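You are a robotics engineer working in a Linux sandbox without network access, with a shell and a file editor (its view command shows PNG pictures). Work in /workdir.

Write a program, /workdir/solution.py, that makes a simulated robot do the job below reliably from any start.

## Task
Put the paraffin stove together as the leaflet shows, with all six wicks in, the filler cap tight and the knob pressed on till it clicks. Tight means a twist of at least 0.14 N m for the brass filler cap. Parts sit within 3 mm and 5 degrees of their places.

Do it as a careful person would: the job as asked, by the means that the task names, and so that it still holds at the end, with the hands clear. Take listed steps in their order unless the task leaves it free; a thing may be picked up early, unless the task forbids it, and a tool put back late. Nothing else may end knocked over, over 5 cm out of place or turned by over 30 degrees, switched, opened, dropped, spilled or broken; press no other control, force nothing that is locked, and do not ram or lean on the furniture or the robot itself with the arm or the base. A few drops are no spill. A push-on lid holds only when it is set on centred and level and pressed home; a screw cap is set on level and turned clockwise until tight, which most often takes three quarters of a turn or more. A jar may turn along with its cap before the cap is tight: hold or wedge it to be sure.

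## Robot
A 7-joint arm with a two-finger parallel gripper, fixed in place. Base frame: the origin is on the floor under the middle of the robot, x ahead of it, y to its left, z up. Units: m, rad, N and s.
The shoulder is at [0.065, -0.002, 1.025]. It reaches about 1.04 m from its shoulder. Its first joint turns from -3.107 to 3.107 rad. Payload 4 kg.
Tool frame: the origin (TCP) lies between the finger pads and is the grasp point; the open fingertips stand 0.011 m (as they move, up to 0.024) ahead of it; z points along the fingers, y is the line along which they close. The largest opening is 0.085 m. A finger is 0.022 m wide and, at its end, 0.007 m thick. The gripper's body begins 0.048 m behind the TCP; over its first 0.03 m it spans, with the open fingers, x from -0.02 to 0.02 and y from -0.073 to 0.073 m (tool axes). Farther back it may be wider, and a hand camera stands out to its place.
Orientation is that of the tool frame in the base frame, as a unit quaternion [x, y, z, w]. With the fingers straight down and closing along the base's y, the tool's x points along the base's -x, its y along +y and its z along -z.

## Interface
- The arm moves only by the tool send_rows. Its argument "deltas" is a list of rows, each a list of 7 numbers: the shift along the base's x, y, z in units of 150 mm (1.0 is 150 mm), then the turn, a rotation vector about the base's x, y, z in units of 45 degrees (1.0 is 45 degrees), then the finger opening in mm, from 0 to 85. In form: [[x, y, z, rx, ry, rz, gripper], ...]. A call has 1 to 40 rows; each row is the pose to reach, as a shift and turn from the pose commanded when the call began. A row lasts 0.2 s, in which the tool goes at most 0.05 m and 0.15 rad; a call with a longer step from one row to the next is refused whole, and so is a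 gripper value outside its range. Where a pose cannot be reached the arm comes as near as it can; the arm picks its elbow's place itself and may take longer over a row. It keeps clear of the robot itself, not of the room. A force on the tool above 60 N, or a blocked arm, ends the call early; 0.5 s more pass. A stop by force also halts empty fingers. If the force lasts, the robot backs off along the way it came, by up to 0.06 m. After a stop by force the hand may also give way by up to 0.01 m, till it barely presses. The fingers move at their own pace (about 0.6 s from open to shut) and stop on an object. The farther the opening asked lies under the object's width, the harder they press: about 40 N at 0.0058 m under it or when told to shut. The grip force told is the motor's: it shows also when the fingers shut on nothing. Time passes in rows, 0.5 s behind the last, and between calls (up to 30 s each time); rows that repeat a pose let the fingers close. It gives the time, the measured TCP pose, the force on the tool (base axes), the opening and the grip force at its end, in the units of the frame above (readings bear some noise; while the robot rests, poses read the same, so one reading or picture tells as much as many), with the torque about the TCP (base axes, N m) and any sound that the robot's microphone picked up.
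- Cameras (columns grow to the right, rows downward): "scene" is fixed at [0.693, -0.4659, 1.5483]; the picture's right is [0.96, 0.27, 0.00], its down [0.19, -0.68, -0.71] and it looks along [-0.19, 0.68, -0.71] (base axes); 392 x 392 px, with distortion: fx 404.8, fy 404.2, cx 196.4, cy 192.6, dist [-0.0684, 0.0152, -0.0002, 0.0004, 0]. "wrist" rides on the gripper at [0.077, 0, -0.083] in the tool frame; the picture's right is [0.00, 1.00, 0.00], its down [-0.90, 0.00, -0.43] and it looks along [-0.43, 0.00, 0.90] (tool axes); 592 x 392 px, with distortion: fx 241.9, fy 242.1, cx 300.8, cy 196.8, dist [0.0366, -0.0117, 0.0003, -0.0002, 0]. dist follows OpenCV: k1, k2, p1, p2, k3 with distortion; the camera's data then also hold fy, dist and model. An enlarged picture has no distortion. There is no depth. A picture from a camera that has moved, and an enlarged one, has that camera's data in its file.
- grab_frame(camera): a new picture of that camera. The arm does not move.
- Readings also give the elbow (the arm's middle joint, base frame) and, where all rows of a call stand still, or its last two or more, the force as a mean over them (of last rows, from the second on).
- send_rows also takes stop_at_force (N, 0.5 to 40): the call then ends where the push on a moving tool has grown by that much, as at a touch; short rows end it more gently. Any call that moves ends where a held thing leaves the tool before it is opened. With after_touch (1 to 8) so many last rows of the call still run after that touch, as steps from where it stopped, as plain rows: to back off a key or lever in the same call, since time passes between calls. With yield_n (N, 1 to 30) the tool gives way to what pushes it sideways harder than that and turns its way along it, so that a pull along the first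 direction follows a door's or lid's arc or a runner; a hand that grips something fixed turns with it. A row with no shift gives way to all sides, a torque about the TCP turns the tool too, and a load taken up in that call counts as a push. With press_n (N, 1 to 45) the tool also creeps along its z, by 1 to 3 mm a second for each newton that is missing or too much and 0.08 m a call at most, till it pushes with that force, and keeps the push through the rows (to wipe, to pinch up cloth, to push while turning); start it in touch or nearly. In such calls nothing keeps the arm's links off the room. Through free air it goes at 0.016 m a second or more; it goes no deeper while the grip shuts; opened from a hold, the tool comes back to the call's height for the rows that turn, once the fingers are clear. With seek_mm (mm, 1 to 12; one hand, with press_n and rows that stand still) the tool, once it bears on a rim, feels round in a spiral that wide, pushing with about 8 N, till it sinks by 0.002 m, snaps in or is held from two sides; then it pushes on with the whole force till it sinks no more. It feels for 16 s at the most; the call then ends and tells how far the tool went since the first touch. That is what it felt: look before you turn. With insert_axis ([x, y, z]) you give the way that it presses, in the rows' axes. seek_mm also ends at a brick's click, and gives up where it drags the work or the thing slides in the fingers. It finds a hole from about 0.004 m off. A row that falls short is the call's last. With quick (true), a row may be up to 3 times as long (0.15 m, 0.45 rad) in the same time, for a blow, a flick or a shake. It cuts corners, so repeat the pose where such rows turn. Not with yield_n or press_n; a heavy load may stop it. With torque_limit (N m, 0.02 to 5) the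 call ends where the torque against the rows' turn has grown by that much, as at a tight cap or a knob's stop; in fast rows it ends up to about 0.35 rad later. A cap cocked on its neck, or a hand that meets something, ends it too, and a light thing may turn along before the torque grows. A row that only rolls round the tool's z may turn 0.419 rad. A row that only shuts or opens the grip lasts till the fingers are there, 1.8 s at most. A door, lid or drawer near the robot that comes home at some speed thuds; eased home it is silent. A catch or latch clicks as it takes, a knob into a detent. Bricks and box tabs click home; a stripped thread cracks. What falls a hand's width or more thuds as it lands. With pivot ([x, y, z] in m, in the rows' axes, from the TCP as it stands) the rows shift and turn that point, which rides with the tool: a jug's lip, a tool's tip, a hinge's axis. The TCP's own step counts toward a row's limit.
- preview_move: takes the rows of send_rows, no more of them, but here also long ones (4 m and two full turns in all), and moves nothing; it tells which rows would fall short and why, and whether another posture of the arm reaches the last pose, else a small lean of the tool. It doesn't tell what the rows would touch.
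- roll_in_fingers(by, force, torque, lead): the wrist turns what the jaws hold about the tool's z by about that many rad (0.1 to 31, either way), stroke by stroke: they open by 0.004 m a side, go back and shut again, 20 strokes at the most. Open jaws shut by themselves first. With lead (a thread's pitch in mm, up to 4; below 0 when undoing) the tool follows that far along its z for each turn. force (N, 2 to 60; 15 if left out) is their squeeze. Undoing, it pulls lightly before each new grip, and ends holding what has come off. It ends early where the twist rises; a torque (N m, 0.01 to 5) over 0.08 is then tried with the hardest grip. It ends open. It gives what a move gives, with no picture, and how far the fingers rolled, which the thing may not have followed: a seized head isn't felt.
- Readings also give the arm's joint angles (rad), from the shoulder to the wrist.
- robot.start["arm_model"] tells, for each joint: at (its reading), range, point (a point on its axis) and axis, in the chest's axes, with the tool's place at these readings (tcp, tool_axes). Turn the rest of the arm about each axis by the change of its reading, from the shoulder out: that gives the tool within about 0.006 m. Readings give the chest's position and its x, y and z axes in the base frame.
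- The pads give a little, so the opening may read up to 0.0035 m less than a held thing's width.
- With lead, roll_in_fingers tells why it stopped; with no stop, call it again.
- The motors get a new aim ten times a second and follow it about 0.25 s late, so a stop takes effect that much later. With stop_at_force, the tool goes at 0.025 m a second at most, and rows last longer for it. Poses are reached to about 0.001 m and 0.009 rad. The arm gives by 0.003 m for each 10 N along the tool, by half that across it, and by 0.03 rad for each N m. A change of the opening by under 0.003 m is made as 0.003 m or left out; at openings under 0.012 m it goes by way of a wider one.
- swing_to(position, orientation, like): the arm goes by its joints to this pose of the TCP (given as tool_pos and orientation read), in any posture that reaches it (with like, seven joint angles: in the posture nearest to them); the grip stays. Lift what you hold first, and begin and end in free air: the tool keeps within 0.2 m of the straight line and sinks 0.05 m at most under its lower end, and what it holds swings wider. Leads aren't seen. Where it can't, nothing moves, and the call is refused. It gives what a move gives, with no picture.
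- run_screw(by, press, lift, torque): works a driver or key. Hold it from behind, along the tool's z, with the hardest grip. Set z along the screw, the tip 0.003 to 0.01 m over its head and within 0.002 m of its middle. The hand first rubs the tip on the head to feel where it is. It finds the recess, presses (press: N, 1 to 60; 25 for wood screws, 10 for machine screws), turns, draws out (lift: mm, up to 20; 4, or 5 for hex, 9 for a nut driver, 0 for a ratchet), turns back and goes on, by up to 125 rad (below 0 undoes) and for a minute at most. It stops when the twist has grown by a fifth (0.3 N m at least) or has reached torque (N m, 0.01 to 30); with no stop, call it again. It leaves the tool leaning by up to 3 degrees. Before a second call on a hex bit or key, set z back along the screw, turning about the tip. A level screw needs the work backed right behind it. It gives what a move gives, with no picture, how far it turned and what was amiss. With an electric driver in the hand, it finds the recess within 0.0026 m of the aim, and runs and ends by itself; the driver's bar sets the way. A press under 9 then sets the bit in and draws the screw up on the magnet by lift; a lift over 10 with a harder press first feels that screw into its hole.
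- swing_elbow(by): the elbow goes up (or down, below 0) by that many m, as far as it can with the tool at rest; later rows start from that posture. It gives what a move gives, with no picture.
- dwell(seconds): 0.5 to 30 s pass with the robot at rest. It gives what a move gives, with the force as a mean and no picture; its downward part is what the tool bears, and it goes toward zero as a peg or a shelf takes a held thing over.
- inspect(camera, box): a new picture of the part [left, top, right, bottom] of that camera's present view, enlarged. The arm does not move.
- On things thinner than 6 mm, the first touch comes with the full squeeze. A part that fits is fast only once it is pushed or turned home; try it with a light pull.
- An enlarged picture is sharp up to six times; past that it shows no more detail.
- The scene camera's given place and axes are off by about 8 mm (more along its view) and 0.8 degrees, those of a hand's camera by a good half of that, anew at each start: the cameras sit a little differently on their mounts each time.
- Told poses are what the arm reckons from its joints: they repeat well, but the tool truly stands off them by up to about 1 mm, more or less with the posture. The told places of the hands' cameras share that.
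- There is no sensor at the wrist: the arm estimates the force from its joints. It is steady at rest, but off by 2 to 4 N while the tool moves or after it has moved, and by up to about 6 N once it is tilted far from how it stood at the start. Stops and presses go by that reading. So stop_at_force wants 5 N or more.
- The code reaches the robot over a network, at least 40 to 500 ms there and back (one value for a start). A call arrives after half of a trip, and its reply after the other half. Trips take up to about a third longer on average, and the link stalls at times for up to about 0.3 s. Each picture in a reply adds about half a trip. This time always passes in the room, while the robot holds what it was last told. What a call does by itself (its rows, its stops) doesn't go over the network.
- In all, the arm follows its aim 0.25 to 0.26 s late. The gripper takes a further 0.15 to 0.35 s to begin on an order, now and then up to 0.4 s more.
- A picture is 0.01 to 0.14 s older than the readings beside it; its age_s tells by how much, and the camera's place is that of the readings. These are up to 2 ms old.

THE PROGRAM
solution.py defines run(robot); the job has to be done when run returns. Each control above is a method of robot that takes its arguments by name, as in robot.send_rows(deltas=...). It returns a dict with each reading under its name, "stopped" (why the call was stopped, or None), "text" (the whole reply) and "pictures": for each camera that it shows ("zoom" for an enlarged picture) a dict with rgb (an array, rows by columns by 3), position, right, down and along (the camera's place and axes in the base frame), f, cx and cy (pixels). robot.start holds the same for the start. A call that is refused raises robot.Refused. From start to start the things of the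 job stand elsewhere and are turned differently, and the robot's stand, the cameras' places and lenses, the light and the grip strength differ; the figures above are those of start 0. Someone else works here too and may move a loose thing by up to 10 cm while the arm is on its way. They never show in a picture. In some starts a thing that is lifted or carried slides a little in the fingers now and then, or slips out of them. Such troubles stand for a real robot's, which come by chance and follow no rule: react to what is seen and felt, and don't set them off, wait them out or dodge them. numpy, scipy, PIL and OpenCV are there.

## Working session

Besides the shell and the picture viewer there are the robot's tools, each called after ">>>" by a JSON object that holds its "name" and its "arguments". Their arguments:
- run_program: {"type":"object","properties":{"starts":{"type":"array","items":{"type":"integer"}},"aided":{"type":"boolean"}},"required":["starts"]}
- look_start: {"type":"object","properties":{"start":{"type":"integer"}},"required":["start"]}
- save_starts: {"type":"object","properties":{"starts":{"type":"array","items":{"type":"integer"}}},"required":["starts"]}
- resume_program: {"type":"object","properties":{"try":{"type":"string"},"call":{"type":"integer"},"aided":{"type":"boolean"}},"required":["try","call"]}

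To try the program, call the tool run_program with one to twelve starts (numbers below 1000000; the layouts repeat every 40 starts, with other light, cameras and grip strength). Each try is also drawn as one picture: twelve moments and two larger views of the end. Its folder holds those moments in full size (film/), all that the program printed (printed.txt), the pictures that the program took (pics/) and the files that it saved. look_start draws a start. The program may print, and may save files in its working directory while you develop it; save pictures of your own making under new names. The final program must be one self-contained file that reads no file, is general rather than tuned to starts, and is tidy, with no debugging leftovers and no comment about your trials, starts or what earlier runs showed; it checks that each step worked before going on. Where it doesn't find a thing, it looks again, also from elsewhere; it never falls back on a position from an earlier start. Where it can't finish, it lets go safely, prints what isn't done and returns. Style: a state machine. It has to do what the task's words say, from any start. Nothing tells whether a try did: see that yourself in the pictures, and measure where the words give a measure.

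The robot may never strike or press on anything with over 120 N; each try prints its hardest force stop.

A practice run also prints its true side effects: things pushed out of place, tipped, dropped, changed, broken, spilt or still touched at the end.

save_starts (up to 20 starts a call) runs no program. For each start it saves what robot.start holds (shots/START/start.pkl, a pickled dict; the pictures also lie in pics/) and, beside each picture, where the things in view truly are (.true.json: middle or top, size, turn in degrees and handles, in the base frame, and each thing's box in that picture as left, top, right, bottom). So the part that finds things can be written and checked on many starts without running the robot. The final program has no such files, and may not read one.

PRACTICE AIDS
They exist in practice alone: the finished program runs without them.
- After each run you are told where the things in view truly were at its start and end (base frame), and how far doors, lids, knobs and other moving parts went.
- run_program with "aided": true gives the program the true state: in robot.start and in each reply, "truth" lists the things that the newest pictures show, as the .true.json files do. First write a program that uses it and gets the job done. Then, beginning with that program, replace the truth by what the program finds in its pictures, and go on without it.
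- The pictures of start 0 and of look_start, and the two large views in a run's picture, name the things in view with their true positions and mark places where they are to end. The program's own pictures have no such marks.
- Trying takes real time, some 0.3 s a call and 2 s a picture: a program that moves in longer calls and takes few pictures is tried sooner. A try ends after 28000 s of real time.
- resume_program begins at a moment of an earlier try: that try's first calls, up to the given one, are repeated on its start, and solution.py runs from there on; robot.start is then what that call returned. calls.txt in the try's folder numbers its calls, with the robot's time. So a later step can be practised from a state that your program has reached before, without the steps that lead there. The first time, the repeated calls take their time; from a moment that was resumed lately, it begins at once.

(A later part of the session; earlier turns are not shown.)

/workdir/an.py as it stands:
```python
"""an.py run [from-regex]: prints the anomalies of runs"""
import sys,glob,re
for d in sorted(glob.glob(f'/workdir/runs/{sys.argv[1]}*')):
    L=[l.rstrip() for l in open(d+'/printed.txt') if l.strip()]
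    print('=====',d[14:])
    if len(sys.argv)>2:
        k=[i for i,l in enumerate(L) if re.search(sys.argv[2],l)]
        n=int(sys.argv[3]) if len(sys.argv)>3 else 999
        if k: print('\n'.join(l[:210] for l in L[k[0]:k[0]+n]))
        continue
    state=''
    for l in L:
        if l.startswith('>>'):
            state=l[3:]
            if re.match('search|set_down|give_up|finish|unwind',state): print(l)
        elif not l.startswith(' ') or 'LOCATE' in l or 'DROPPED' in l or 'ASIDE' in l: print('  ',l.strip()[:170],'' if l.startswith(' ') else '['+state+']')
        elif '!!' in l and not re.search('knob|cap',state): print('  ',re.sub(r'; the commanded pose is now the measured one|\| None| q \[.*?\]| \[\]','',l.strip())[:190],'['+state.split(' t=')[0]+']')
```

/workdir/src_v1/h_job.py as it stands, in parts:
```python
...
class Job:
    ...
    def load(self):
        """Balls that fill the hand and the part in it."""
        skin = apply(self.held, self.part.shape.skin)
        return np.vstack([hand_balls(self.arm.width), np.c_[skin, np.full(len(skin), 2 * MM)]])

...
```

>>> {"name": "run_program", "arguments": {"starts": [0,1,3,4,5,6,7,8], "aided": true}}

```text
start 0: the program ran to its end; ended at 762 s after 440 calls; force stops 0; side effects: none; picture: runs/021_start0/film.png
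truly, at the start (base frame, m): stove tank middle [0.576, 0.366, 0.79], turned -48.0 degrees; cotton wick middle [0.235, 0.527, 0.772], turned -44.0 degrees; cotton wick middle [0.265, 0.498, 0.772], turned -44.0 degrees; cotton wick middle [0.295, 0.468, 0.772], turned -44.0 degrees; cotton wick middle [0.325, 0.439, 0.772], turned -44.0 degrees; cotton wick middle [0.355, 0.41, 0.772], turned -44.0 degrees; cotton wick middle [0.265, 0.558, 0.772], turned -44.0 degrees; stove leg middle [0.326, 0.5, 0.818], turned -44.0 degrees; stove leg middle [0.356, 0.47, 0.818], turned -44.0 degrees; stove leg middle [0.386, 0.441, 0.818], turned -44.0 degrees; inner burner sleeve middle [0.55, 0.174, 0.77], turned -64.0 degrees; outer burner sleeve middle [0.641, 0.137, 0.775], turned -44.0 degrees; green chimney middle [0.463, 0.529, 0.787], turned -43.0 degrees; black top ring middle [0.828, 0.17, 0.748], turned -44.0 degrees; pan support middle [0.38, 0.693, 0.755], turned 145.0 degrees; brass filler cap middle [0.799, -0.022, 0.748], turned 68.0 degrees
truly, at the end (base frame, m): stove tank middle [0.576, 0.365, 0.79], turned -50.0 degrees; cotton wick middle [0.544, 0.359, 0.822], turned -95.0 degrees; cotton wick middle [0.555, 0.39, 0.822], turned -80.0 degrees; cotton wick middle [0.598, 0.339, 0.822], turned -81.0 degrees; cotton wick middle [0.588, 0.395, 0.822], turned -79.0 degrees; cotton wick middle [0.609, 0.37, 0.822], turned -20.0 degrees; cotton wick middle [0.565, 0.333, 0.822], turned -81.0 degrees; stove leg middle [0.59, 0.283, 0.868], turned -21.0 degrees; stove leg middle [0.5, 0.393, 0.868], turned -141.0 degrees; stove leg middle [0.64, 0.416, 0.868], turned -95.0 degrees; inner burner sleeve middle [0.577, 0.364, 0.855], turned -39.0 degrees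; outer burner sleeve middle [0.576, 0.365, 0.86], turned -20.0 degrees; green chimney middle [0.576, 0.365, 0.872], turned -63.0 degrees; black top ring middle [0.575, 0.365, 0.938], turned -51.0 degrees; pan support middle [0.575, 0.365, 0.941], turned 130.0 degrees; brass filler cap middle [0.511, 0.311, 0.837], turned 109.0 degrees

start 1: the program ran to its end; ended at 673 s after 423 calls; force stops 0; side effects: none; picture: runs/021_start1/film.png
truly, at the start (base frame, m): stove tank middle [0.499, 0.439, 0.79], turned -46.0 degrees; cotton wick middle [0.155, 0.589, 0.772], turned -47.0 degrees; cotton wick middle [0.184, 0.558, 0.772], turned -47.0 degrees; cotton wick middle [0.213, 0.528, 0.772], turned -47.0 degrees; cotton wick middle [0.241, 0.497, 0.772], turned -47.0 degrees; cotton wick middle [0.27, 0.467, 0.772], turned -47.0 degrees; cotton wick middle [0.187, 0.619, 0.772], turned -47.0 degrees; stove leg middle [0.245, 0.558, 0.818], turned -47.0 degrees; stove leg middle [0.273, 0.527, 0.818], turned -47.0 degrees; stove leg middle [0.302, 0.497, 0.818], turned -47.0 degrees; inner burner sleeve middle [0.614, 0.143, 0.77], turned -28.0 degrees; outer burner sleeve middle [0.543, 0.23, 0.775], turned -43.0 degrees; green chimney middle [0.351, 0.595, 0.787], turned -139.0 degrees; black top ring middle [0.779, 0.215, 0.748], turned -43.0 degrees; pan support middle [0.285, 0.801, 0.755], turned -97.0 degrees; brass filler cap middle [0.656, 0.058, 0.748], turned -45.0 degrees
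truly, at the end (base frame, m): stove tank middle [0.499, 0.439, 0.79], turned -48.0 degrees; cotton wick middle [0.467, 0.432, 0.822], turned -108.0 degrees; cotton wick middle [0.477, 0.463, 0.822], turned -77.0 degrees; cotton wick middle [0.521, 0.415, 0.822], turned -77.0 degrees; cotton wick middle [0.509, 0.47, 0.822], turned -48.0 degrees; cotton wick middle [0.532, 0.446, 0.822], turned -18.0 degrees; cotton wick middle [0.489, 0.407, 0.822], turned -77.0 degrees; stove leg middle [0.517, 0.358, 0.868], turned -33.0 degrees; stove leg middle [0.422, 0.463, 0.868], turned -123.0 degrees; stove leg middle [0.56, 0.494, 0.868], turned -77.0 degrees; inner burner sleeve middle [0.5, 0.439, 0.855], turned -2.0 degrees; outer burner sleeve middle [0.499, 0.439, 0.86], turned -16.0 degrees; green chimney middle [0.499, 0.439, 0.872], turned -156.0 degrees; black top ring middle [0.499, 0.439, 0.938], turned -47.0 degrees; pan support middle [0.499, 0.438, 0.941], turned -139.0 degrees; brass filler cap middle [0.437, 0.382, 0.837], turned -3.0 degrees

start 3: the program ran to its end; ended at 692 s after 418 calls; force stops 0; side effects: none; picture: runs/021_start3/film.png
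truly, at the start (base frame, m): stove tank middle [0.371, 0.357, 0.79], turned -45.0 degrees; cotton wick middle [0.04, 0.564, 0.772], turned -50.0 degrees; cotton wick middle [0.067, 0.532, 0.772], turned -50.0 degrees; cotton wick middle [0.094, 0.5, 0.772], turned -50.0 degrees; cotton wick middle [0.121, 0.468, 0.772], turned -50.0 degrees; cotton wick middle [0.147, 0.435, 0.772], turned -50.0 degrees; cotton wick middle [0.074, 0.593, 0.772], turned -50.0 degrees; stove leg middle [0.127, 0.528, 0.818], turned -50.0 degrees; stove leg middle [0.154, 0.496, 0.818], turned -50.0 degrees; stove leg middle [0.181, 0.464, 0.818], turned -50.0 degrees; inner burner sleeve middle [0.47, 0.078, 0.77], turned -51.0 degrees; outer burner sleeve middle [0.399, 0.149, 0.775], turned -42.0 degrees; green chimney middle [0.285, 0.532, 0.787], turned -47.0 degrees; black top ring middle [0.601, 0.163, 0.748], turned -45.0 degrees; pan support middle [0.189, 0.682, 0.755], turned -164.0 degrees; brass filler cap middle [0.507, 0.294, 0.748], turned -37.0 degrees
truly, at the end (base frame, m): stove tank middle [0.375, 0.351, 0.79], turned -50.0 degrees; cotton wick middle [0.342, 0.346, 0.822], turned -80.0 degrees; cotton wick middle [0.354, 0.377, 0.822], turned -65.0 degrees; cotton wick middle [0.396, 0.326, 0.822], turned -80.0 degrees; cotton wick middle [0.386, 0.382, 0.822], turned -35.0 degrees; cotton wick middle [0.407, 0.357, 0.822], turned -20.0 degrees; cotton wick middle [0.363, 0.321, 0.822], turned -96.0 degrees; stove leg middle [0.389, 0.271, 0.868], turned -50.0 degrees; stove leg middle [0.298, 0.38, 0.868], turned -141.0 degrees; stove leg middle [0.438, 0.404, 0.868], turned -66.0 degrees; inner burner sleeve middle [0.376, 0.352, 0.855], turned -12.0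 degrees; outer burner sleeve middle [0.375, 0.351, 0.86], turned -15.0 degrees; green chimney middle [0.375, 0.351, 0.872], turned -67.0 degrees; black top ring middle [0.376, 0.351, 0.938], turned -51.0 degrees; pan support middle [0.377, 0.351, 0.941], turned 130.0 degrees; brass filler cap middle [0.31, 0.298, 0.837], turned -103.0 degrees

start 4: the program ran to its end; ended at 684 s after 418 calls; force stops 0; side effects: none; picture: runs/021_start4/film.png
truly, at the start (base frame, m): stove tank middle [0.477, 0.322, 0.79], turned -45.0 degrees; cotton wick middle [0.158, 0.452, 0.772], turned -41.0 degrees; cotton wick middle [0.19, 0.425, 0.772], turned -41.0 degrees; cotton wick middle [0.221, 0.397, 0.772], turned -41.0 degrees; cotton wick middle [0.253, 0.369, 0.772], turned -41.0 degrees; cotton wick middle [0.284, 0.342, 0.772], turned -41.0 degrees; cotton wick middle [0.187, 0.485, 0.772], turned -41.0 degrees; stove leg middle [0.25, 0.43, 0.818], turned -41.0 degrees; stove leg middle [0.282, 0.402, 0.818], turned -41.0 degrees; stove leg middle [0.313, 0.375, 0.818], turned -41.0 degrees; inner burner sleeve middle [0.565, 0.015, 0.77], turned -35.0 degrees; outer burner sleeve middle [0.497, 0.109, 0.775], turned -45.0 degrees; green chimney middle [0.368, 0.495, 0.787], turned 22.0 degrees; black top ring middle [0.708, 0.135, 0.748], turned -48.0 degrees; pan support middle [0.317, 0.718, 0.755], turned -88.0 degrees; brass filler cap middle [0.659, -0.093, 0.748], turned 7.0 degrees
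truly, at the end (base frame, m): stove tank middle [0.48, 0.318, 0.79], turned -49.0 degrees; cotton wick middle [0.447, 0.311, 0.822], turned -94.0 degrees; cotton wick middle [0.458, 0.342, 0.822], turned -64.0 degrees; cotton wick middle [0.501, 0.293, 0.822], turned -79.0 degrees; cotton wick middle [0.49, 0.349, 0.822], turned -4.0 degrees; cotton wick middle [0.512, 0.325, 0.822], turned -19.0 degrees; cotton wick middle [0.469, 0.287, 0.822], turned -79.0 degrees; stove leg middle [0.496, 0.238, 0.868], turned -4.0 degrees; stove leg middle [0.402, 0.344, 0.868], turned -139.0 degrees; stove leg middle [0.542, 0.372, 0.868], turned -79.0 degrees; inner burner sleeve middle [0.48, 0.317, 0.855], turned 6.0 degrees; outer burner sleeve middle [0.479, 0.318, 0.86], turned -15.0 degrees; green chimney middle [0.479, 0.318, 0.872], turned 4.0 degrees; black top ring middle [0.481, 0.318, 0.938], turned -49.0 degrees; pan support middle [0.481, 0.317, 0.941], turned -139.0 degrees; brass filler cap middle [0.417, 0.262, 0.837], turned 6.0 degrees

start 5: the program ran to its end; ended at 813 s after 436 calls; force stops 0; side effects: none; picture: runs/021_start5/film.png
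truly, at the start (base frame, m): stove tank middle [0.442, 0.357, 0.79], turned -45.0 degrees; cotton wick middle [0.09, 0.521, 0.772], turned -45.0 degrees; cotton wick middle [0.119, 0.492, 0.772], turned -45.0 degrees; cotton wick middle [0.149, 0.462, 0.772], turned -45.0 degrees; cotton wick middle [0.179, 0.432, 0.772], turned -45.0 degrees; cotton wick middle [0.209, 0.403, 0.772], turned -45.0 degrees; cotton wick middle [0.121, 0.553, 0.772], turned -45.0 degrees; stove leg middle [0.18, 0.493, 0.818], turned -45.0 degrees; stove leg middle [0.21, 0.464, 0.818], turned -45.0 degrees; stove leg middle [0.24, 0.434, 0.818], turned -45.0 degrees; inner burner sleeve middle [0.546, 0.065, 0.77], turned -83.0 degrees; outer burner sleeve middle [0.467, 0.145, 0.775], turned -47.0 degrees; green chimney middle [0.326, 0.512, 0.787], turned -40.0 degrees; black top ring middle [0.672, 0.163, 0.748], turned -45.0 degrees; pan support middle [0.245, 0.67, 0.755], turned -144.0 degrees; brass filler cap middle [0.615, -0.055, 0.748], turned 55.0 degrees
truly, at the end (base frame, m): stove tank middle [0.442, 0.357, 0.79], turned -46.0 degrees; cotton wick middle [0.41, 0.348, 0.822], turned -106.0 degrees; cotton wick middle [0.419, 0.38, 0.822], turned -60.0 degrees; cotton wick middle [0.465, 0.333, 0.822], turned -76.0 degrees; cotton wick middle [0.451, 0.388, 0.822], turned -31.0 degrees; cotton wick middle [0.474, 0.364, 0.822], turned -15.0 degrees; cotton wick middle [0.433, 0.325, 0.822], turned -91.0 degrees; stove leg middle [0.462, 0.277, 0.868], turned -31.0 degrees; stove leg middle [0.363, 0.379, 0.868], turned -121.0 degrees; stove leg middle [0.501, 0.414, 0.868], turned -61.0 degrees; inner burner sleeve middle [0.443, 0.357, 0.855], turned -54.0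 degrees; outer burner sleeve middle [0.443, 0.357, 0.86], turned -31.0 degrees; green chimney middle [0.442, 0.357, 0.872], turned -71.0 degrees; black top ring middle [0.443, 0.356, 0.938], turned -46.0 degrees; pan support middle [0.443, 0.356, 0.941], turned -135.0 degrees; brass filler cap middle [0.382, 0.298, 0.837], turned 71.0 degrees

start 6: the program ran to its end; ended at 720 s after 410 calls; force stops 0; side effects: none; picture: runs/021_start6/film.png
truly, at the start (base frame, m): stove tank middle [0.442, 0.357, 0.79], turned -45.0 degrees; cotton wick middle [0.094, 0.504, 0.772], turned -47.0 degrees; cotton wick middle [0.123, 0.473, 0.772], turned -47.0 degrees; cotton wick middle [0.152, 0.442, 0.772], turned -47.0 degrees; cotton wick middle [0.18, 0.412, 0.772], turned -47.0 degrees; cotton wick middle [0.209, 0.381, 0.772], turned -47.0 degrees; cotton wick middle [0.126, 0.534, 0.772], turned -47.0 degrees; stove leg middle [0.184, 0.472, 0.818], turned -47.0 degrees; stove leg middle [0.212, 0.442, 0.818], turned -47.0 degrees; stove leg middle [0.241, 0.411, 0.818], turned -47.0 degrees; inner burner sleeve middle [0.552, 0.071, 0.77], turned -117.0 degrees; outer burner sleeve middle [0.478, 0.16, 0.775], turned -45.0 degrees; green chimney middle [0.308, 0.509, 0.787], turned 45.0 degrees; black top ring middle [0.672, 0.163, 0.748], turned -45.0 degrees; pan support middle [0.208, 0.652, 0.755], turned -54.0 degrees; brass filler cap middle [0.634, -0.066, 0.748], turned 97.0 degrees
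truly, at the end (base frame, m): stove tank middle [0.444, 0.355, 0.79], turned -46.0 degrees; cotton wick middle [0.411, 0.347, 0.822], turned -61.0 degrees; cotton wick middle [0.421, 0.379, 0.822], turned -62.0 degrees; cotton wick middle [0.467, 0.331, 0.822], turned -61.0 degrees; cotton wick middle [0.453, 0.387, 0.822], turned -76.0 degrees; cotton wick middle [0.476, 0.362, 0.822], turned -17.0 degrees; cotton wick middle [0.434, 0.323, 0.822], turned -91.0 degrees; stove leg middle [0.463, 0.275, 0.868], turned -31.0 degrees; stove leg middle [0.365, 0.378, 0.868], turned -121.0 degrees; stove leg middle [0.503, 0.412, 0.868], turned -91.0 degrees; inner burner sleeve middle [0.444, 0.355, 0.855], turned -88.0 degrees; outer burner sleeve middle [0.444, 0.354, 0.86], turned -30.0 degrees; green chimney middle [0.444, 0.355, 0.872], turned 13.0 degrees; black top ring middle [0.445, 0.354, 0.938], turned -46.0 degrees; pan support middle [0.444, 0.354, 0.941], turned -46.0 degrees; brass filler cap middle [0.383, 0.297, 0.837], turned -159.0 degrees

start 7: the program ran to its end; ended at 923 s after 464 calls; force stops 0; side effects: none; picture: runs/021_start7/film.png
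truly, at the start (base frame, m): stove tank middle [0.583, 0.286, 0.79], turned -45.0 degrees; cotton wick middle [0.257, 0.416, 0.772], turned -49.0 degrees; cotton wick middle [0.284, 0.384, 0.772], turned -49.0 degrees; cotton wick middle [0.311, 0.352, 0.772], turned -49.0 degrees; cotton wick middle [0.339, 0.32, 0.772], turned -49.0 degrees; cotton wick middle [0.366, 0.288, 0.772], turned -49.0 degrees; cotton wick middle [0.29, 0.445, 0.772], turned -49.0 degrees; stove leg middle [0.345, 0.381, 0.818], turned -49.0 degrees; stove leg middle [0.372, 0.349, 0.818], turned -49.0 degrees; stove leg middle [0.399, 0.317, 0.818], turned -49.0 degrees; inner burner sleeve middle [0.683, 0.027, 0.77], turned 45.0 degrees; outer burner sleeve middle [0.619, 0.089, 0.775], turned -45.0 degrees; green chimney middle [0.505, 0.47, 0.787], turned -45.0 degrees; black top ring middle [0.845, 0.075, 0.748], turned -43.0 degrees; pan support middle [0.433, 0.617, 0.755], turned 39.0 degrees; brass filler cap middle [0.643, -0.03, 0.748], turned 14.0 degrees
truly, at the end (base frame, m): stove tank middle [0.583, 0.286, 0.79], turned -45.0 degrees; cotton wick middle [0.551, 0.278, 0.822], turned -105.0 degrees; cotton wick middle [0.559, 0.309, 0.822], turned -75.0 degrees; cotton wick middle [0.606, 0.263, 0.822], turned -76.0 degrees; cotton wick middle [0.592, 0.318, 0.822], turned -91.0 degrees; cotton wick middle [0.615, 0.294, 0.822], turned -135.0 degrees; cotton wick middle [0.574, 0.255, 0.822], turned -90.0 degrees; stove leg middle [0.604, 0.207, 0.868], turned -15.0 degrees; stove leg middle [0.504, 0.308, 0.868], turned -121.0 degrees; stove leg middle [0.641, 0.344, 0.868], turned -90.0 degrees; inner burner sleeve middle [0.582, 0.287, 0.855], turned 75.0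 degrees; outer burner sleeve middle [0.583, 0.286, 0.86], turned -15.0 degrees; green chimney middle [0.582, 0.286, 0.872], turned -61.0 degrees; black top ring middle [0.583, 0.287, 0.938], turned -45.0 degrees; pan support middle [0.582, 0.288, 0.941], turned 136.0 degrees; brass filler cap middle [0.523, 0.227, 0.837], turned 45.0 degrees

start 8: the program ran to its end; ended at 231 s after 114 calls; force stops 0; side effects: none; picture: runs/021_start8/film.png
truly, at the start (base frame, m): stove tank middle [0.425, 0.431, 0.79], turned -43.0 degrees; cotton wick middle [0.092, 0.566, 0.772], turned -40.0 degrees; cotton wick middle [0.124, 0.539, 0.772], turned -40.0 degrees; cotton wick middle [0.156, 0.512, 0.772], turned -40.0 degrees; cotton wick middle [0.188, 0.485, 0.772], turned -40.0 degrees; cotton wick middle [0.22, 0.458, 0.772], turned -40.0 degrees; cotton wick middle [0.12, 0.6, 0.772], turned -40.0 degrees; stove leg middle [0.184, 0.545, 0.818], turned -40.0 degrees; stove leg middle [0.216, 0.518, 0.818], turned -40.0 degrees; stove leg middle [0.248, 0.491, 0.818], turned -40.0 degrees; inner burner sleeve middle [0.529, 0.145, 0.77], turned -118.0 degrees; outer burner sleeve middle [0.468, 0.224, 0.775], turned -47.0 degrees; green chimney middle [0.314, 0.598, 0.787], turned 30.0 degrees; black top ring middle [0.672, 0.233, 0.748], turned -45.0 degrees; pan support middle [0.177, 0.798, 0.755], turned -128.0 degrees; brass filler cap middle [0.575, 0.088, 0.748], turned -98.0 degrees
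truly, at the end (base frame, m): stove tank middle [0.424, 0.432, 0.79], turned -43.0 degrees; cotton wick middle [0.092, 0.566, 0.772], turned -40.0 degrees; cotton wick middle [0.124, 0.539, 0.772], turned -40.0 degrees; cotton wick middle [0.156, 0.512, 0.772], turned -40.0 degrees; cotton wick middle [0.188, 0.485, 0.772], turned -40.0 degrees; cotton wick middle [0.22, 0.458, 0.772], turned -40.0 degrees; cotton wick middle [0.12, 0.6, 0.772], turned -40.0 degrees; stove leg middle [0.184, 0.545, 0.818], turned -40.0 degrees; stove leg middle [0.216, 0.518, 0.818], turned -40.0 degrees; stove leg middle [0.248, 0.491, 0.818], turned -40.0 degrees; inner burner sleeve middle [0.529, 0.145, 0.77], turned -118.0 degrees; outer burner sleeve middle [0.468, 0.224, 0.775], turned -47.0 degrees; green chimney middle [0.314, 0.598, 0.787], turned 30.0 degrees; black top ring middle [0.672, 0.233, 0.748], turned -45.0 degrees; pan support middle [0.177, 0.798, 0.755], turned -128.0 degrees; brass filler cap middle [0.575, 0.088, 0.748], turned -98.0 degrees
```

```bash
cd /workdir; python an.py 021 | cut -c1-200; tail -n 25 runs/021_start8/printed.txt | cut -c1-220
```

```text
===== 021_start0
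   !! stopped in row 6: the held thing left the tool  | F [1.1 0.2 0.2] w 0.0 tcp [751.5 240.3 829.4] [carry top ring]
   carry: the part has left the fingers [carry top ring t=639 cpu=115 call=379]
>> search top ring t=648 cpu=116 call=383
   locate v [176, 177, 178] LOCATE top ring score 0.83 size 482 (824.7 172.9 -0.0) tilt 0.0 dir 0 yaw 75.6 | T-e [ 0.4  0.5 -0.2] tilt 0 yaw -45.0 
   !! stopped in row 5: TOUCH  | F [ 0.3 -1.1 -1.1] w 6.0 tcp [551.5 345.5 961.6] [lower pan support]
>> finish  t=759 cpu=155 call=439
   The stove is complete. [finish  t=759 cpu=155 call=439]
===== 021_start1
>> finish  t=671 cpu=145 call=422
   The stove is complete. [finish  t=671 cpu=145 call=422]
===== 021_start3
>> finish  t=690 cpu=170 call=417
   The stove is complete. [finish  t=690 cpu=170 call=417]
===== 021_start4
   !! stopped in row 8: TOUCH  | F [ 0.8 -0.1  1. ] w 2.9 tcp [441.5 361.2 924.5] [lower chimney]
>> finish  t=681 cpu=156 call=417
   The stove is complete. [finish  t=681 cpu=156 call=417]
===== 021_start5
   approach: the top ring is not where it was [approach top ring t=633 cpu=121 call=356]
>> search top ring t=644 cpu=121 call=361
   locate v [163, 164, 165] LOCATE top ring score 0.88 size 450 (644.2 210.7 0.0) tilt 0.0 dir 0 yaw 75.1 | T-e [ 0.9  0.6 -1.7] tilt 0 yaw -45.0 
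   !! stopped in row 11: the held thing left the tool  | F [ 0.2 -0.9  0.5] w 0.0 tcp [696.6 120.1 871.8] [carry top ring]
   carry: the part has left the fingers [carry top ring t=684 cpu=135 call=376]
>> search top ring t=695 cpu=136 call=380
   locate v [169, 170, 171] LOCATE top ring score 0.86 size 493 (652.7 208.8 0.1) tilt 0.0 dir 0 yaw 70.4 | T-e [ 0.4  0.5 -1.8] tilt 0 yaw -50.0 
   !! stopped in row 6: TOUCH  | F [-0.9 -1.   0.9] w 6.0 tcp [421.3 334.1 962.6] [lower pan support]
>> finish  t=810 cpu=176 call=435
   The stove is complete. [finish  t=810 cpu=176 call=435]
===== 021_start6
>> finish  t=717 cpu=148 call=409
   The stove is complete. [finish  t=717 cpu=148 call=409]
===== 021_start7
   !! stopped in row 10: the held thing left the tool | thud | F [1.2 2.1 0. ] w 0.0 tcp [415.5 475.4 991.3] [carry pan support]
   carry: the part has left the fingers [carry pan support t=752 cpu=133 call=394]
>> search pan support t=765 cpu=135 call=399
   locate v [181, 182, 183] LOCATE pan support score 0.83 size 546 (414.2 553.8 0.1) tilt 0.0 dir 0 yaw 41.3 | T-e [ 0.8 -0.8 -1. ] tilt 0 yaw 41.0 
   line_up: the tank is not where it was [line_up pan support t=824 cpu=153 call=420]
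   line_up: the tank is not where it was [line_up pan support t=843 cpu=162 call=428]
   !! stopped in row 6: TOUCH  | F [0.6 0.5 0.4] w 5.9 tcp [604.1 266.7 963. ] [lower pan support]
>> finish  t=919 cpu=202 call=463
   The stove is complete. [finish  t=919 cpu=202 call=463]
===== 021_start8
   carry: the part has left the fingers [carry knob t=95 cpu=68 call=38]
>> search knob t=110 cpu=68 call=45
   locate v [23, 24, 25] LOCATE knob score 0.79 size 186 (624.8 426.3 18.0) tilt 180.0 dir 90 yaw -0.0 
   setting cost 8.66 ASIDE rel -49 pitch -35 roll -13 (542.5 308.5 13.8) tilt 90.0 dir 164 yaw -106.3 
   carry: the arm fell short [carry knob t=148 cpu=77 call=60]
>> unwind knob t=164 cpu=78 call=65
   recover: it found no way there; nothing moved [unwind knob t=164 cpu=78 call=65]
   setting cost 8.82 ASIDE rel -89 pitch -35 roll 12 (538.8 303.6 13.6) tilt 90.0 dir 124 yaw -146.3 
   carry: the arm fell short [carry knob t=170 cpu=78 call=71]
>> unwind knob t=178 cpu=79 call=77
   recover: it found no way there; nothing moved [unwind knob t=178 cpu=79 call=77]
   recover: the arm fell short [recover knob t=179 cpu=79 call=79]
>> unwind knob t=183 cpu=79 call=83
   recover: it found no way there; nothing moved [unwind knob t=183 cpu=79 call=83]
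   setting cost 8.81 ASIDE rel 88 pitch -35 roll 9 (642.9 70.0 13.3) tilt 90.0 dir -84 yaw 6.2 
>> set_down knob t=195 cpu=80 call=91
   approach: the arm fell short [approach knob t=203 cpu=80 call=95]
   recover: the arm fell short [recover knob t=212 cpu=81 call=99]
   recover: the arm fell short [recover knob t=214 cpu=81 call=101]
   recover: the arm fell short [recover knob t=217 cpu=81 call=103]
   recover: the arm fell short [recover knob t=219 cpu=81 call=105]
   recover: the arm fell short [recover knob t=221 cpu=81 call=107]
   recover: the arm fell short [recover knob t=223 cpu=81 call=109]
   recover: the arm fell short [recover knob t=225 cpu=81 call=111]
>> give_up knob t=228 cpu=81 call=113
   Not done: knob, filler cap, wick, wick, wick, wick, wick, wick, inner sleeve, outer sleeve, chimney, leg, leg, leg, top ring, pan support [give_up knob t=228 cpu=81 call=113]
approach: the arm fell short
>> recover knob t=212 cpu=81 call=99
   !!  | None | F [ 0.9 -0.8  0.1] w 41.3 tcp [ 629.1   71.3 1001.7] q [ 0.4  1.1  1.4  0.8  2.  -2.1 -3.1] ['out of reach, approached as far as the arm can: row 3 (row 3: joint 6, 7 at its end (1 is at the shoulder); sh
recover: the arm fell short
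>> recover knob t=214 cpu=81 call=101
   !!  | None | F [ 0.2 -0.7 -0.1] w 41.3 tcp [ 628.3   70.1 1008.2] q [ 0.4  1.1  1.4  0.8  2.  -2.1 -3.1] ['out of reach, approached as far as the arm can: row 3 (row 3: joint 6, 7 at its end (1 is at the shoulder); sh
recover: the arm fell short
>> recover knob t=217 cpu=81 call=103
   !!  | None | F [ 0.2 -0.7 -1. ] w 41.3 tcp [ 628.3   69.  1014.6] q [ 0.4  1.   1.4  0.8  2.  -2.  -3.1] ['out of reach, approached as far as the arm can: row 3 (row 3: joint 6, 7 at its end (1 is at the shoulder); sh
recover: the arm fell short
>> recover knob t=219 cpu=81 call=105
   !!  | None | F [ 0.9  0.3 -0.8] w 41.3 tcp [ 627.8   66.9 1020.8] q [ 0.4  1.   1.4  0.7  2.  -2.1 -3.1] ['out of reach, approached as far as the arm can: row 3 (row 3: joint 6, 7 at its end (1 is at the shoulder); sh
recover: the arm fell short
>> recover knob t=221 cpu=81 call=107
   !!  | None | F [ 0.2  0.5 -0.2] w 41.3 tcp [ 627.4   65.9 1027.1] q [ 0.4  1.   1.4  0.7  2.  -2.1 -3.1] ['out of reach, approached as far as the arm can: row 3 (row 3: joint 6, 7 at its end (1 is at the shoulder); sh
recover: the arm fell short
>> recover knob t=223 cpu=81 call=109
   !!  | None | F [1.6 0.3 0.8] w 41.3 tcp [ 626.6   64.5 1033.2] q [ 0.4  1.   1.4  0.7  2.1 -2.1 -3.1] ['out of reach, approached as far as the arm can: row 3 (row 3: joint 6, 7 at its end (1 is at the shoulder); short
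recover: the arm fell short
>> recover knob t=225 cpu=81 call=111
   !!  | None | F [ 1.1  0.7 -0.1] w 41.3 tcp [ 625.7   63.3 1039.7] q [ 0.4  1.   1.4  0.7  2.1 -2.1 -3.1] ['out of reach, approached as far as the arm can: row 3 (row 3: joint 6, 7 at its end (1 is at the shoulder); sh
recover: the arm fell short
>> give_up knob t=228 cpu=81 call=113
Not done: knob, filler cap, wick, wick, wick, wick, wick, wick, inner sleeve, outer sleeve, chimney, leg, leg, leg, top ring, pan support
                                                                                                                                                                                                                            
```

View /workdir/runs/021_start0/film.png

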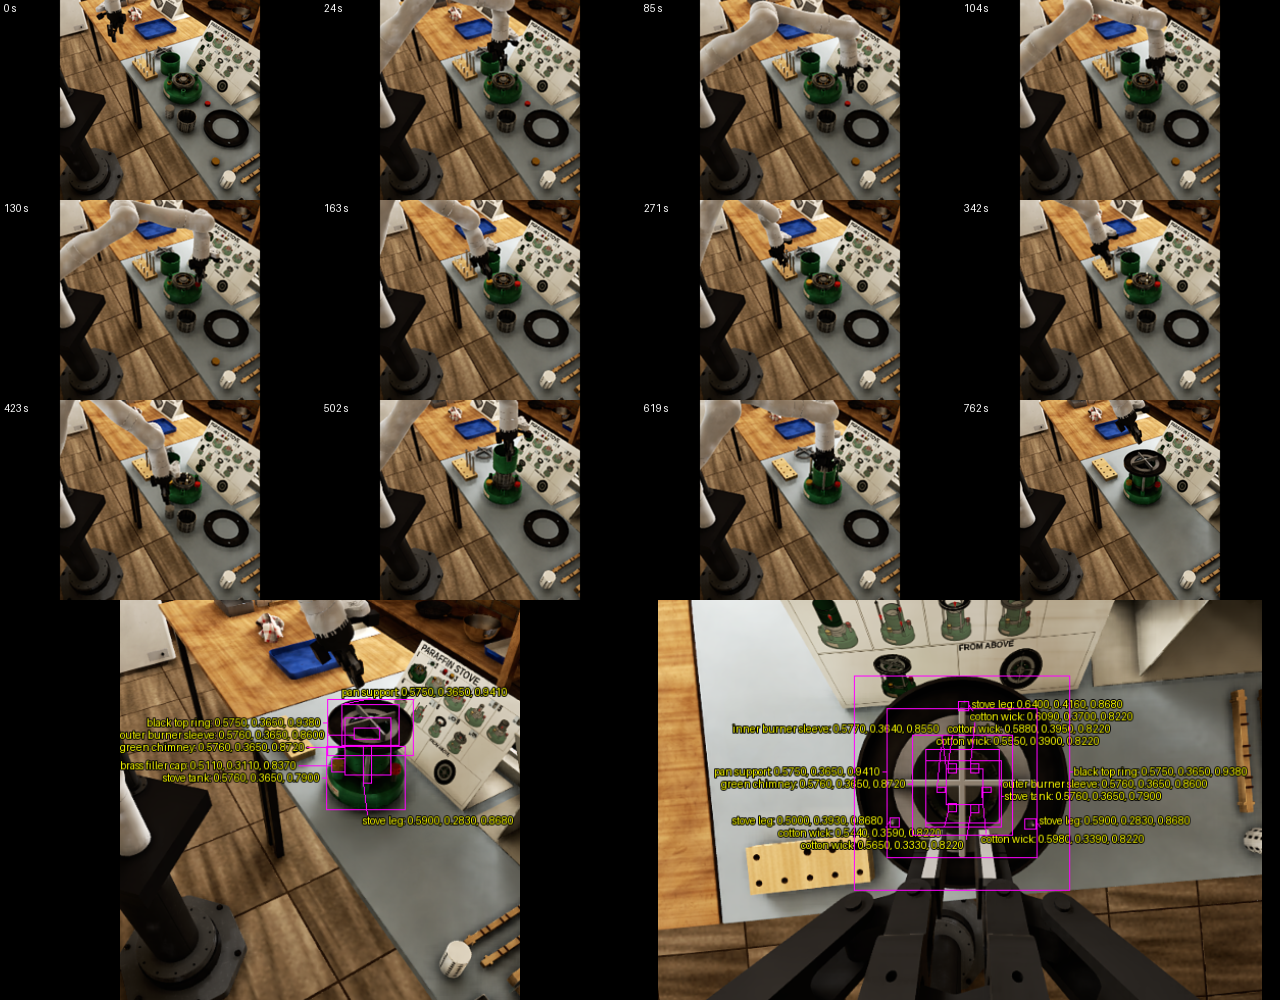

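```bash
cd /workdir; python an.py 021_start8 'approach knob' 62 | cut -c1-330; grep -m3 "out of reach" runs/021_start8/printed.txt | cut -c1-500
```

```text
===== 021_start8
>> approach knob t=80 cpu=67 call=31
      grip cost 0.49 (15, 0, 0, 1) rel 9 pitch 15 roll 0 crowd 0.0 (650.6 57.8 0.0) tilt 0.0 dir 0 yaw 0.0
      measure_loose v [19] score 0.76 (650.8 57.5 0.0) tilt 0.0 dir 0 yaw 0.0
      measure_loose v [20] score 0.74 (651.0 57.5 0.0) tilt 0.0 dir 0 yaw 0.0
>> take_hold knob t=90 cpu=68 call=35
>> carry knob t=95 cpu=68 call=38
      setting cost 0.10 seat rel -12 pitch 15 roll -0 (505.5 411.6 89.4) tilt 0.0 dir 122 yaw 16.6
      measure_held v [21] 0.69/19 0.71/20 0.70/20  change [-0.4 -0.2  0. ] 0.1deg w 27.2
   !! stopped in row 8: the held thing left the tool; the commanded pose is now the measured one | thud | F [ 0.2 -0.8  1.4] w 0.0 tcp [511.3 378.3 886.5] q [ 0.8  0.6  0.1  1.5  0.   0.7 -0.2] []
carry: the part has left the fingers
>> recover knob t=104 cpu=68 call=42
>> search knob t=110 cpu=68 call=45
      measure_stove v [22] scores 0.84 (424.1 431.0 0.0) tilt 0.0 dir 0 yaw -43.4 | T-e [ 1.2 -0.2  0.1] tilt 0 yaw -43.0
      locate v [23, 24, 25] LOCATE knob score 0.79 size 186 (624.8 426.3 18.0) tilt 180.0 dir 90 yaw -0.0
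>> approach knob t=126 cpu=76 call=53
      grip cost 18.27 (-125, 1, 0, 1) rel 8 pitch 55 roll -0 crowd 2.3 (624.8 426.3 18.0) tilt 180.0 dir 90 yaw -0.0
      measure_loose v [26] score 0.74 (625.0 427.1 18.0) tilt 180.0 dir 90 yaw -0.0
      measure_loose v [27] score 0.74 (625.3 427.3 18.1) tilt 180.0 dir 90 yaw -0.0
>> take_hold knob t=142 cpu=77 call=57
>> carry knob t=148 cpu=77 call=60
      setting cost 8.66 ASIDE rel -49 pitch -35 roll -13 (542.5 308.5 13.8) tilt 90.0 dir 164 yaw -106.3
      measure_held v [28] 0.77/32 0.76/31 0.78/31  change [-0.3  0.1 -0. ] 0.2deg w 27.5
   !!  | None | F [ 1.3  0.  -0.4] w 27.5 tcp [562.5 328.6 890.4] q [ 0.9  1.3  1.7  1.   1.5 -2.1 -3.1] ['out of reach, approached as far as the arm can: row 20 (row 20: joint 6, 7 at its end (1 is at the shou
   !!  | None | F [ 1.2  1.  -0.6] w 27.5 tcp [561.9 326.3 890.6] q [ 0.9  1.3  1.7  1.   1.5 -2.1 -3.1] ['out of reach, approached as far as the arm can: row 1 (row 1: joint 6, 7 at its end (1 is at the should
carry: the arm fell short
>> recover knob t=162 cpu=78 call=64
>> unwind knob t=164 cpu=78 call=65
   !!  | None | F [ 0.8  0.2 -0.1] w 27.5 tcp [ 564.4  333.  1082.9] q [ 0.9  1.   1.7  0.9  1.7 -2.1 -3.1] ['out of reach, approached as far as the arm can: row 9 (row 9: joint 6, 7 at its end (1 is at the sho
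   !!  | None | F [-0.1 -0.9  0.1] w 27.5 tcp [ 563.8  332.4 1092.4] q [ 0.9  1.   1.7  0.9  1.7 -2.1 -3.1] ['out of reach, approached as far as the arm can: row 1 (row 1: joint 6, 7 at its end (1 is at the sho
   !!  | None | F [ 1.2 -0.1  0. ] w 27.5 tcp [ 562.7  331.6 1101.4] q [ 0.9  1.   1.7  0.9  1.7 -2.1 -3.1] ['out of reach, approached as far as the arm can: row 1 (row 1: joint 6, 7 at its end (1 is at the sho
   !!  | None | F [ 1.1  0.4 -0.7] w 27.5 tcp [ 562.7  330.5 1110.1] q [ 0.9  1.   1.7  0.8  1.7 -2.1 -3.1] ['out of reach, approached as far as the arm can: row 1 (row 1: joint 6, 7 at its end (1 is at the sho
recover: it found no way there; nothing moved
>> recover knob t=169 cpu=78 call=70
>> carry knob t=170 cpu=78 call=71
      setting cost 8.82 ASIDE rel -89 pitch -35 roll 12 (538.8 303.6 13.6) tilt 90.0 dir 124 yaw -146.3
      measure_held v [29] 0.72/28 0.71/27 0.71/28  change [-0.  -0.1 -0. ] 0.2deg w 27.5
   !!  | None | F [ 0.1  0.  -0.5] w 27.5 tcp [ 558.5  325.6 1100.3] q [ 0.9  0.9  1.7  0.9  1.7 -2.  -3.1] ['out of reach, approached as far as the arm can: row 2 (row 2: joint 6, 7 at its end (1 is at the sho
   !!  | None | F [ 0.5 -0.3  0. ] w 27.5 tcp [ 556.4  323.3 1087.4] q [ 0.9  1.   1.7  0.9  1.7 -2.1 -3.1] ['out of reach, approached as far as the arm can: row 1 (row 1: joint 6, 7 at its end (1 is at the sho
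   !!  | None | F [ 1.  -0.7  0.5] w 27.5 tcp [ 555.   321.8 1074.1] q [ 1.   1.   1.7  0.9  1.7 -2.  -3.1] ['out of reach, approached as far as the arm can: row 1 (row 1: joint 6, 7 at its end (1 is at the sho
carry: the arm fell short
>> recover knob t=175 cpu=79 call=76
>> unwind knob t=178 cpu=79 call=77
   !!  | None | F [1.  0.  0.8] w 27.5 tcp [ 555.2  319.1 1149.7] q [ 0.9  0.8  1.6  0.8  1.8 -2.  -3.1] ['out of reach, approached as far as the arm can: row 2 (row 2: joint 6, 7 at its end (1 is at the should
recover: it found no way there; nothing moved
>> recover knob t=179 cpu=79 call=79
   !!  | None | F [0.7 0.4 0.3] w 27.5 tcp [ 554.5  318.2 1153.8] q [ 0.9  0.8  1.6  0.8  1.8 -2.1 -3.1] ['out of reach, approached as far as the arm can: row 1 (row 1: joint 6, 7 at its end (1 is at the should
   !!  | None | F [0.5 0.4 0. ] w 27.5 tcp [ 553.5  318.4 1158. ] q [ 0.9  0.8  1.6  0.8  1.8 -2.1 -3.1] ['out of reach, approached as far as the arm can: row 1 (row 1: joint 6, 7 at its end (1 is at the should
   !!  | None | F [1.4 0.7 0.3] w 27.5 tcp [ 552.5  317.  1161.8] q [ 0.9  0.8  1.6  0.8  1.8 -2.1 -3.1] ['out of reach, approached as far as the arm can: row 1 (row 1: joint 6, 7 at its end (1 is at the should
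recover: the arm fell short
>> recover knob t=182 cpu=79 call=82
>> unwind knob t=183 cpu=79 call=83
recover: it found no way there; nothing moved
>> recover knob t=184 cpu=79 call=85
   !!  | None | F [-0.1  0.2  0.3] w 27.5 tcp [ 549.1  313.9 1177.4] q [ 0.9  0.8  1.6  0.7  1.8 -2.1 -3.1] ['out of reach, approached as far as the arm can: row 3 (row 3: joint 6, 7 at its end (1 is at the sho
   !!  | None | F [ 0.6 -0.3  0.5] w 27.5 tcp [ 549.1  313.3 1181.2] q [ 0.9  0.8  1.6  0.7  1.8 -2.  -3.1] ['out of reach, approached as far as the arm can: row 1 (row 1: joint 6, 7 at its end (1 is at the sho
   !!  | None | F [ 0.4 -0.6 -0.1] w 27.5 tcp [ 547.8  312.2 1183.5] q [ 0.9  0.8  1.6  0.7  1.8 -2.1 -3.1] ['out of reach, approached as far as the arm can: row 1 (row 1: joint 6, 7 at its end (1 is at the sho
>> carry knob t=187 cpu=79 call=88
      setting cost 8.81 ASIDE rel 88 pitch -35 roll 9 (642.9 70.0 13.3) tilt 90.0 dir -84 yaw 6.2
      measure_held v [30] 0.71/28 0.71/28 0.72/28  change [-0.1 -0.3 -0.1] 0.4deg w 27.5
>> set_down knob t=195 cpu=80 call=91
   !! stopped in row 12: TOUCH | None | F [ 0.2 -1.9  2.9] w 27.5 tcp [639.4  77.1 768.4] q [ 1.   1.3  1.2  1.4  2.5 -0.9 -1.5] []
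   !! stopped in row 3: TOUCH | None | F [ 0.4 -1.5  2.8] w 27.5 tcp [640.2  77.4 768.3] q [ 1.   1.3  1.2  1.4  2.5 -0.9 -1.5] []
   !!  | None | F [ 1.3  0.  -0.4] w 27.5 tcp [562.5 328.6 890.4] q [ 0.9  1.3  1.7  1.   1.5 -2.1 -3.1] ['out of reach, approached as far as the arm can: row 20 (row 20: joint 6, 7 at its end (1 is at the shoulder); short by 0.005 m and 0.105 rad)']
   !!  | None | F [ 1.2  1.  -0.6] w 27.5 tcp [561.9 326.3 890.6] q [ 0.9  1.3  1.7  1.   1.5 -2.1 -3.1] ['out of reach, approached as far as the arm can: row 1 (row 1: joint 6, 7 at its end (1 is at the shoulder); short by 0.003 m and 0.07 rad)']
   !!  | None | F [ 0.8  0.2 -0.1] w 27.5 tcp [ 564.4  333.  1082.9] q [ 0.9  1.   1.7  0.9  1.7 -2.1 -3.1] ['out of reach, approached as far as the arm can: row 9 (row 9: joint 6, 7 at its end (1 is at the shoulder); short by 0.02 m and 0.017 rad)']
```

```bash
cd /workdir; python an.py 021_start7 'search pan' 45 | cut -c1-200; python - <<'E'
import pickle,glob
s=pickle.load(open(glob.glob('shots/*/start.pkl')[0],'rb'))
print(s.keys()); import pprint; pprint.pprint(s['arm_model'],width=200)
E
```

```text
===== 021_start7
>> search pan support t=765 cpu=135 call=399
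      measure_stove v [179, 180] scores 0.24 0.28 0.24 0.23 0.22 (582.5 287.3 0.0) tilt 0.0 dir 0 yaw -45.0 | T-e [ 0.8 -1.6 -0.5] tilt 0 yaw -45.0
      locate v [181, 182, 183] LOCATE pan support score 0.83 size 546 (414.2 553.8 0.1) tilt 0.0 dir 0 yaw 41.3 | T-e [ 0.8 -0.8 -1. ] tilt 0 yaw 41.0
>> approach pan support t=790 cpu=150 call=409
      grip cost 0.42 (20, 0, np.float64(0.0), 0) rel -17 pitch 20 roll 0 crowd 0.0 (414.2 553.8 0.1) tilt 0.0 dir 0 yaw 41.3
      measure_loose v [184] score 0.81 (414.8 553.4 0.0) tilt 0.0 dir 0 yaw 41.9 | T-e [ 0.2 -0.4 -1. ] tilt 0 yaw 41.0
      measure_loose v [185] score 0.80 (414.6 553.6 -0.0) tilt 0.0 dir 0 yaw 41.9 | T-e [ 0.4 -0.6 -0.9] tilt 0 yaw 41.0
>> take_hold pan support t=806 cpu=151 call=413
>> carry pan support t=811 cpu=151 call=416
      setting cost 0.14 seat rel 17 pitch 20 roll -0 (582.2 287.9 185.5) tilt 0.0 dir 73 yaw 45.0
      measure_held v [186] 0.81/111 0.81/111 0.81/110  change [-0.2  0.1  0.2] 0.8deg w 5.9 | T-e [ 0.6 -0.7 -0.9] tilt 0 yaw 43.0
>> line_up pan support t=824 cpu=153 call=420
      measure_held v [187] 0.82/108 0.82/109 0.83/110  change [-0.5  0.7  0.4] 1.5deg w 5.9 | T-e [ 0.1 -0.3 -0.7] tilt 0 yaw 45.0
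      measure_stove v [188, 189, 190] scores 0.16 0.20 0.17 0.19 0.18 (582.5 287.3 0.0) tilt 0.0 dir 0 yaw -45.0 | T-e [ 0.8 -1.6 -0.5] tilt 0 yaw -45.0
line_up: the tank is not where it was
>> recover pan support t=824 cpu=160 call=424
>> carry pan support t=834 cpu=160 call=425
      setting cost 0.48 seat rel -77 pitch 19 roll 1 (582.2 287.9 185.5) tilt 0.0 dir 127 yaw -45.0
      measure_held v [191] 0.80/109 0.76/103 0.80/109  change [-0.3  0.3  0.2] 1.1deg w 5.9 | T-e [ 0.3  0.1 -0.9] tilt 0 yaw 45.0
>> line_up pan support t=843 cpu=162 call=428
      measure_held v [192] 0.72/98 0.72/96 0.72/98  change [-0.8  0.3  0.2] 0.7deg w 5.9 | T-e [ 1.2 -0.5 -0.5] tilt 1 yaw -45.0
      measure_stove v [193, 194, 195] scores 0.18 0.18 0.15 0.14 0.13 (582.1 286.9 0.0) tilt 0.0 dir 0 yaw -44.9 | T-e [ 1.2 -1.1 -0.5] tilt 0 yaw -45.0
      measure_held v [196] 0.75/100 0.74/98 0.73/99  change [-0.5  0.3 -0. ] 0.2deg w 5.9 | T-e [ 0.6 -1.  -0.8] tilt 1 yaw -45.0
      measure_stove v [197, 198, 199] scores 0.16 0.18 0.15 0.16 0.11 (582.1 286.9 0.0) tilt 0.0 dir 0 yaw -44.9 | T-e [ 1.2 -1.1 -0.5] tilt 0 yaw -45.0
line_up: the tank is not where it was
>> recover pan support t=854 cpu=177 call=437
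>> carry pan support t=865 cpu=177 call=438
      setting cost 1.47 seat rel 109 pitch 20 roll -0 (581.7 287.4 185.5) tilt 0.0 dir 28 yaw 135.1
      measure_held v [200] 0.72/97 0.73/96 0.73/99  change [-0.4  0.4  0.1] 0.7deg w 5.9 | T-e [ 0.8 -0.6 -1.1] tilt 1 yaw -45.0
>> line_up pan support t=880 cpu=180 call=442
      measure_held v [201] 0.49/60 0.71/97 0.79/111  change [ 0.2 -0.7 -1.7] 4.4deg w 5.9 | T-e [ 0.5 -1.  -2.1] tilt 4 yaw 135.0
      measure_stove v [202, 203, 204] scores 0.28 0.25 0.20 0.20 0.16 (582.4 287.6 0.0) tilt 0.0 dir 0 yaw -44.8 | T-e [ 0.8 -1.8 -0.5] tilt 0 yaw -45.0
>> carry pan support t=880 cpu=187 call=446
      setting cost 1.68 seat rel 109 pitch 24 roll 1 (582.1 288.2 185.5) tilt 0.0 dir 106 yaw 135.2
      measure_held v [205] 0.60/78 0.70/95 0.77/106  change [ 0.2 -1.1 -1.7] 4.3deg w 5.9 | T-e [ 0.7 -0.7 -2.3] tilt 4 yaw 135.0
>> line_up pan support t=892 cpu=188 call=449
      measure_held v [206] 0.70/94 0.76/105 0.79/110  change [ 0.5 -0.6 -1.7] 3.8deg w 5.9 | T-e [ 0.3 -0.1 -2.4] tilt 1 yaw 135.0
      measure_stove v [207, 208, 209] scores 0.20 0.20 0.19 0.18 0.19 (582.1 287.6 0.0) tilt 0.0 dir 0 yaw -44.8 | T-e [ 1.1 -1.9 -0.5] tilt 0 yaw -45.0
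      measure_held v [210] 0.71/95 0.78/108 0.81/114  change [ 0.3 -0.5 -1.6] 3.7deg w 5.9 | T-e [ 0.3 -0.8 -1.5] tilt 1 yaw 135.0
      measure_stove v [211, 212, 213] scores 0.17 0.17 0.18 0.17 0.16 (582.4 287.6 0.0) tilt 0.0 dir 0 yaw -44.6 | T-e [ 0.8 -1.8 -0.5] tilt 0 yaw -45.0
>> lower pan support t=903 cpu=202 call=458
   !! stopped in row 6: TOUCH | None | F [0.6 0.5 0.4] w 5.9 tcp [604.1 266.7 963. ] q [ 0.1  1.  -0.8  0.7  0.2  1.7  1.8] []
>> let_go pan support t=915 cpu=202 call=460
      measure_seated v [214] 0.77/116 0.82/126 score 0.77 off [-1.   1.3  0.1] tilt 0.2 yaw 0.1 | T-e [ 0.8 -1.4 -0.5] tilt 0 yaw 136.0
>> choose_part  t=919 cpu=202 call=463
dict_keys(['stopped', 'text', 'clock', 'tool_pos', 'orientation', 'wrist_force', 'moment', 'gripper_width', 'grasp_force', 'joint angles', 'elbow', 'chest position', 'chest axes', 'pictures', 'arm_model'])
{'at': [1.09834, 0.29775, -0.0199, 1.48842, 0.00593, 1.35577, 2.02319],
 'axis': [[0.0, 0.0, 1.0], [-0.8905, 0.4551, 0.0], [-0.1335, -0.2613, -0.956], [-0.8989, 0.4381, 0.0058], [-0.4268, -0.8787, 0.2137], [-0.8995, 0.437, 0.0001], [0.0002, 0.0002, 1.0]],
 'point': [[0.06, 0.0, -0.1284], [0.0648, -0.0024, 0.0], [0.0986, 0.0496, 0.2011], [0.1209, 0.1074, 0.4023], [0.2042, 0.2933, 0.3578], [0.2492, 0.3865, 0.3351], [0.249, 0.3865, 0.1677]],
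 'range': [[-3.05433, 3.05433], [-2.19911, 2.19911], [-3.05433, 3.05433], [0.03491, 2.53073], [-3.05433, 3.05433], [-2.04204, 2.04204], [-3.05433, 3.05433]],
 'slides': [False, False, False, False, False, False, False],
 'tcp': [0.249, 0.3865, 0.0256],
 'tool_axes': [[-1.0, -0.0001, 0.0002], [-0.0001, 1.0, -0.0002], [-0.0002, -0.0002, -1.0]]}
```

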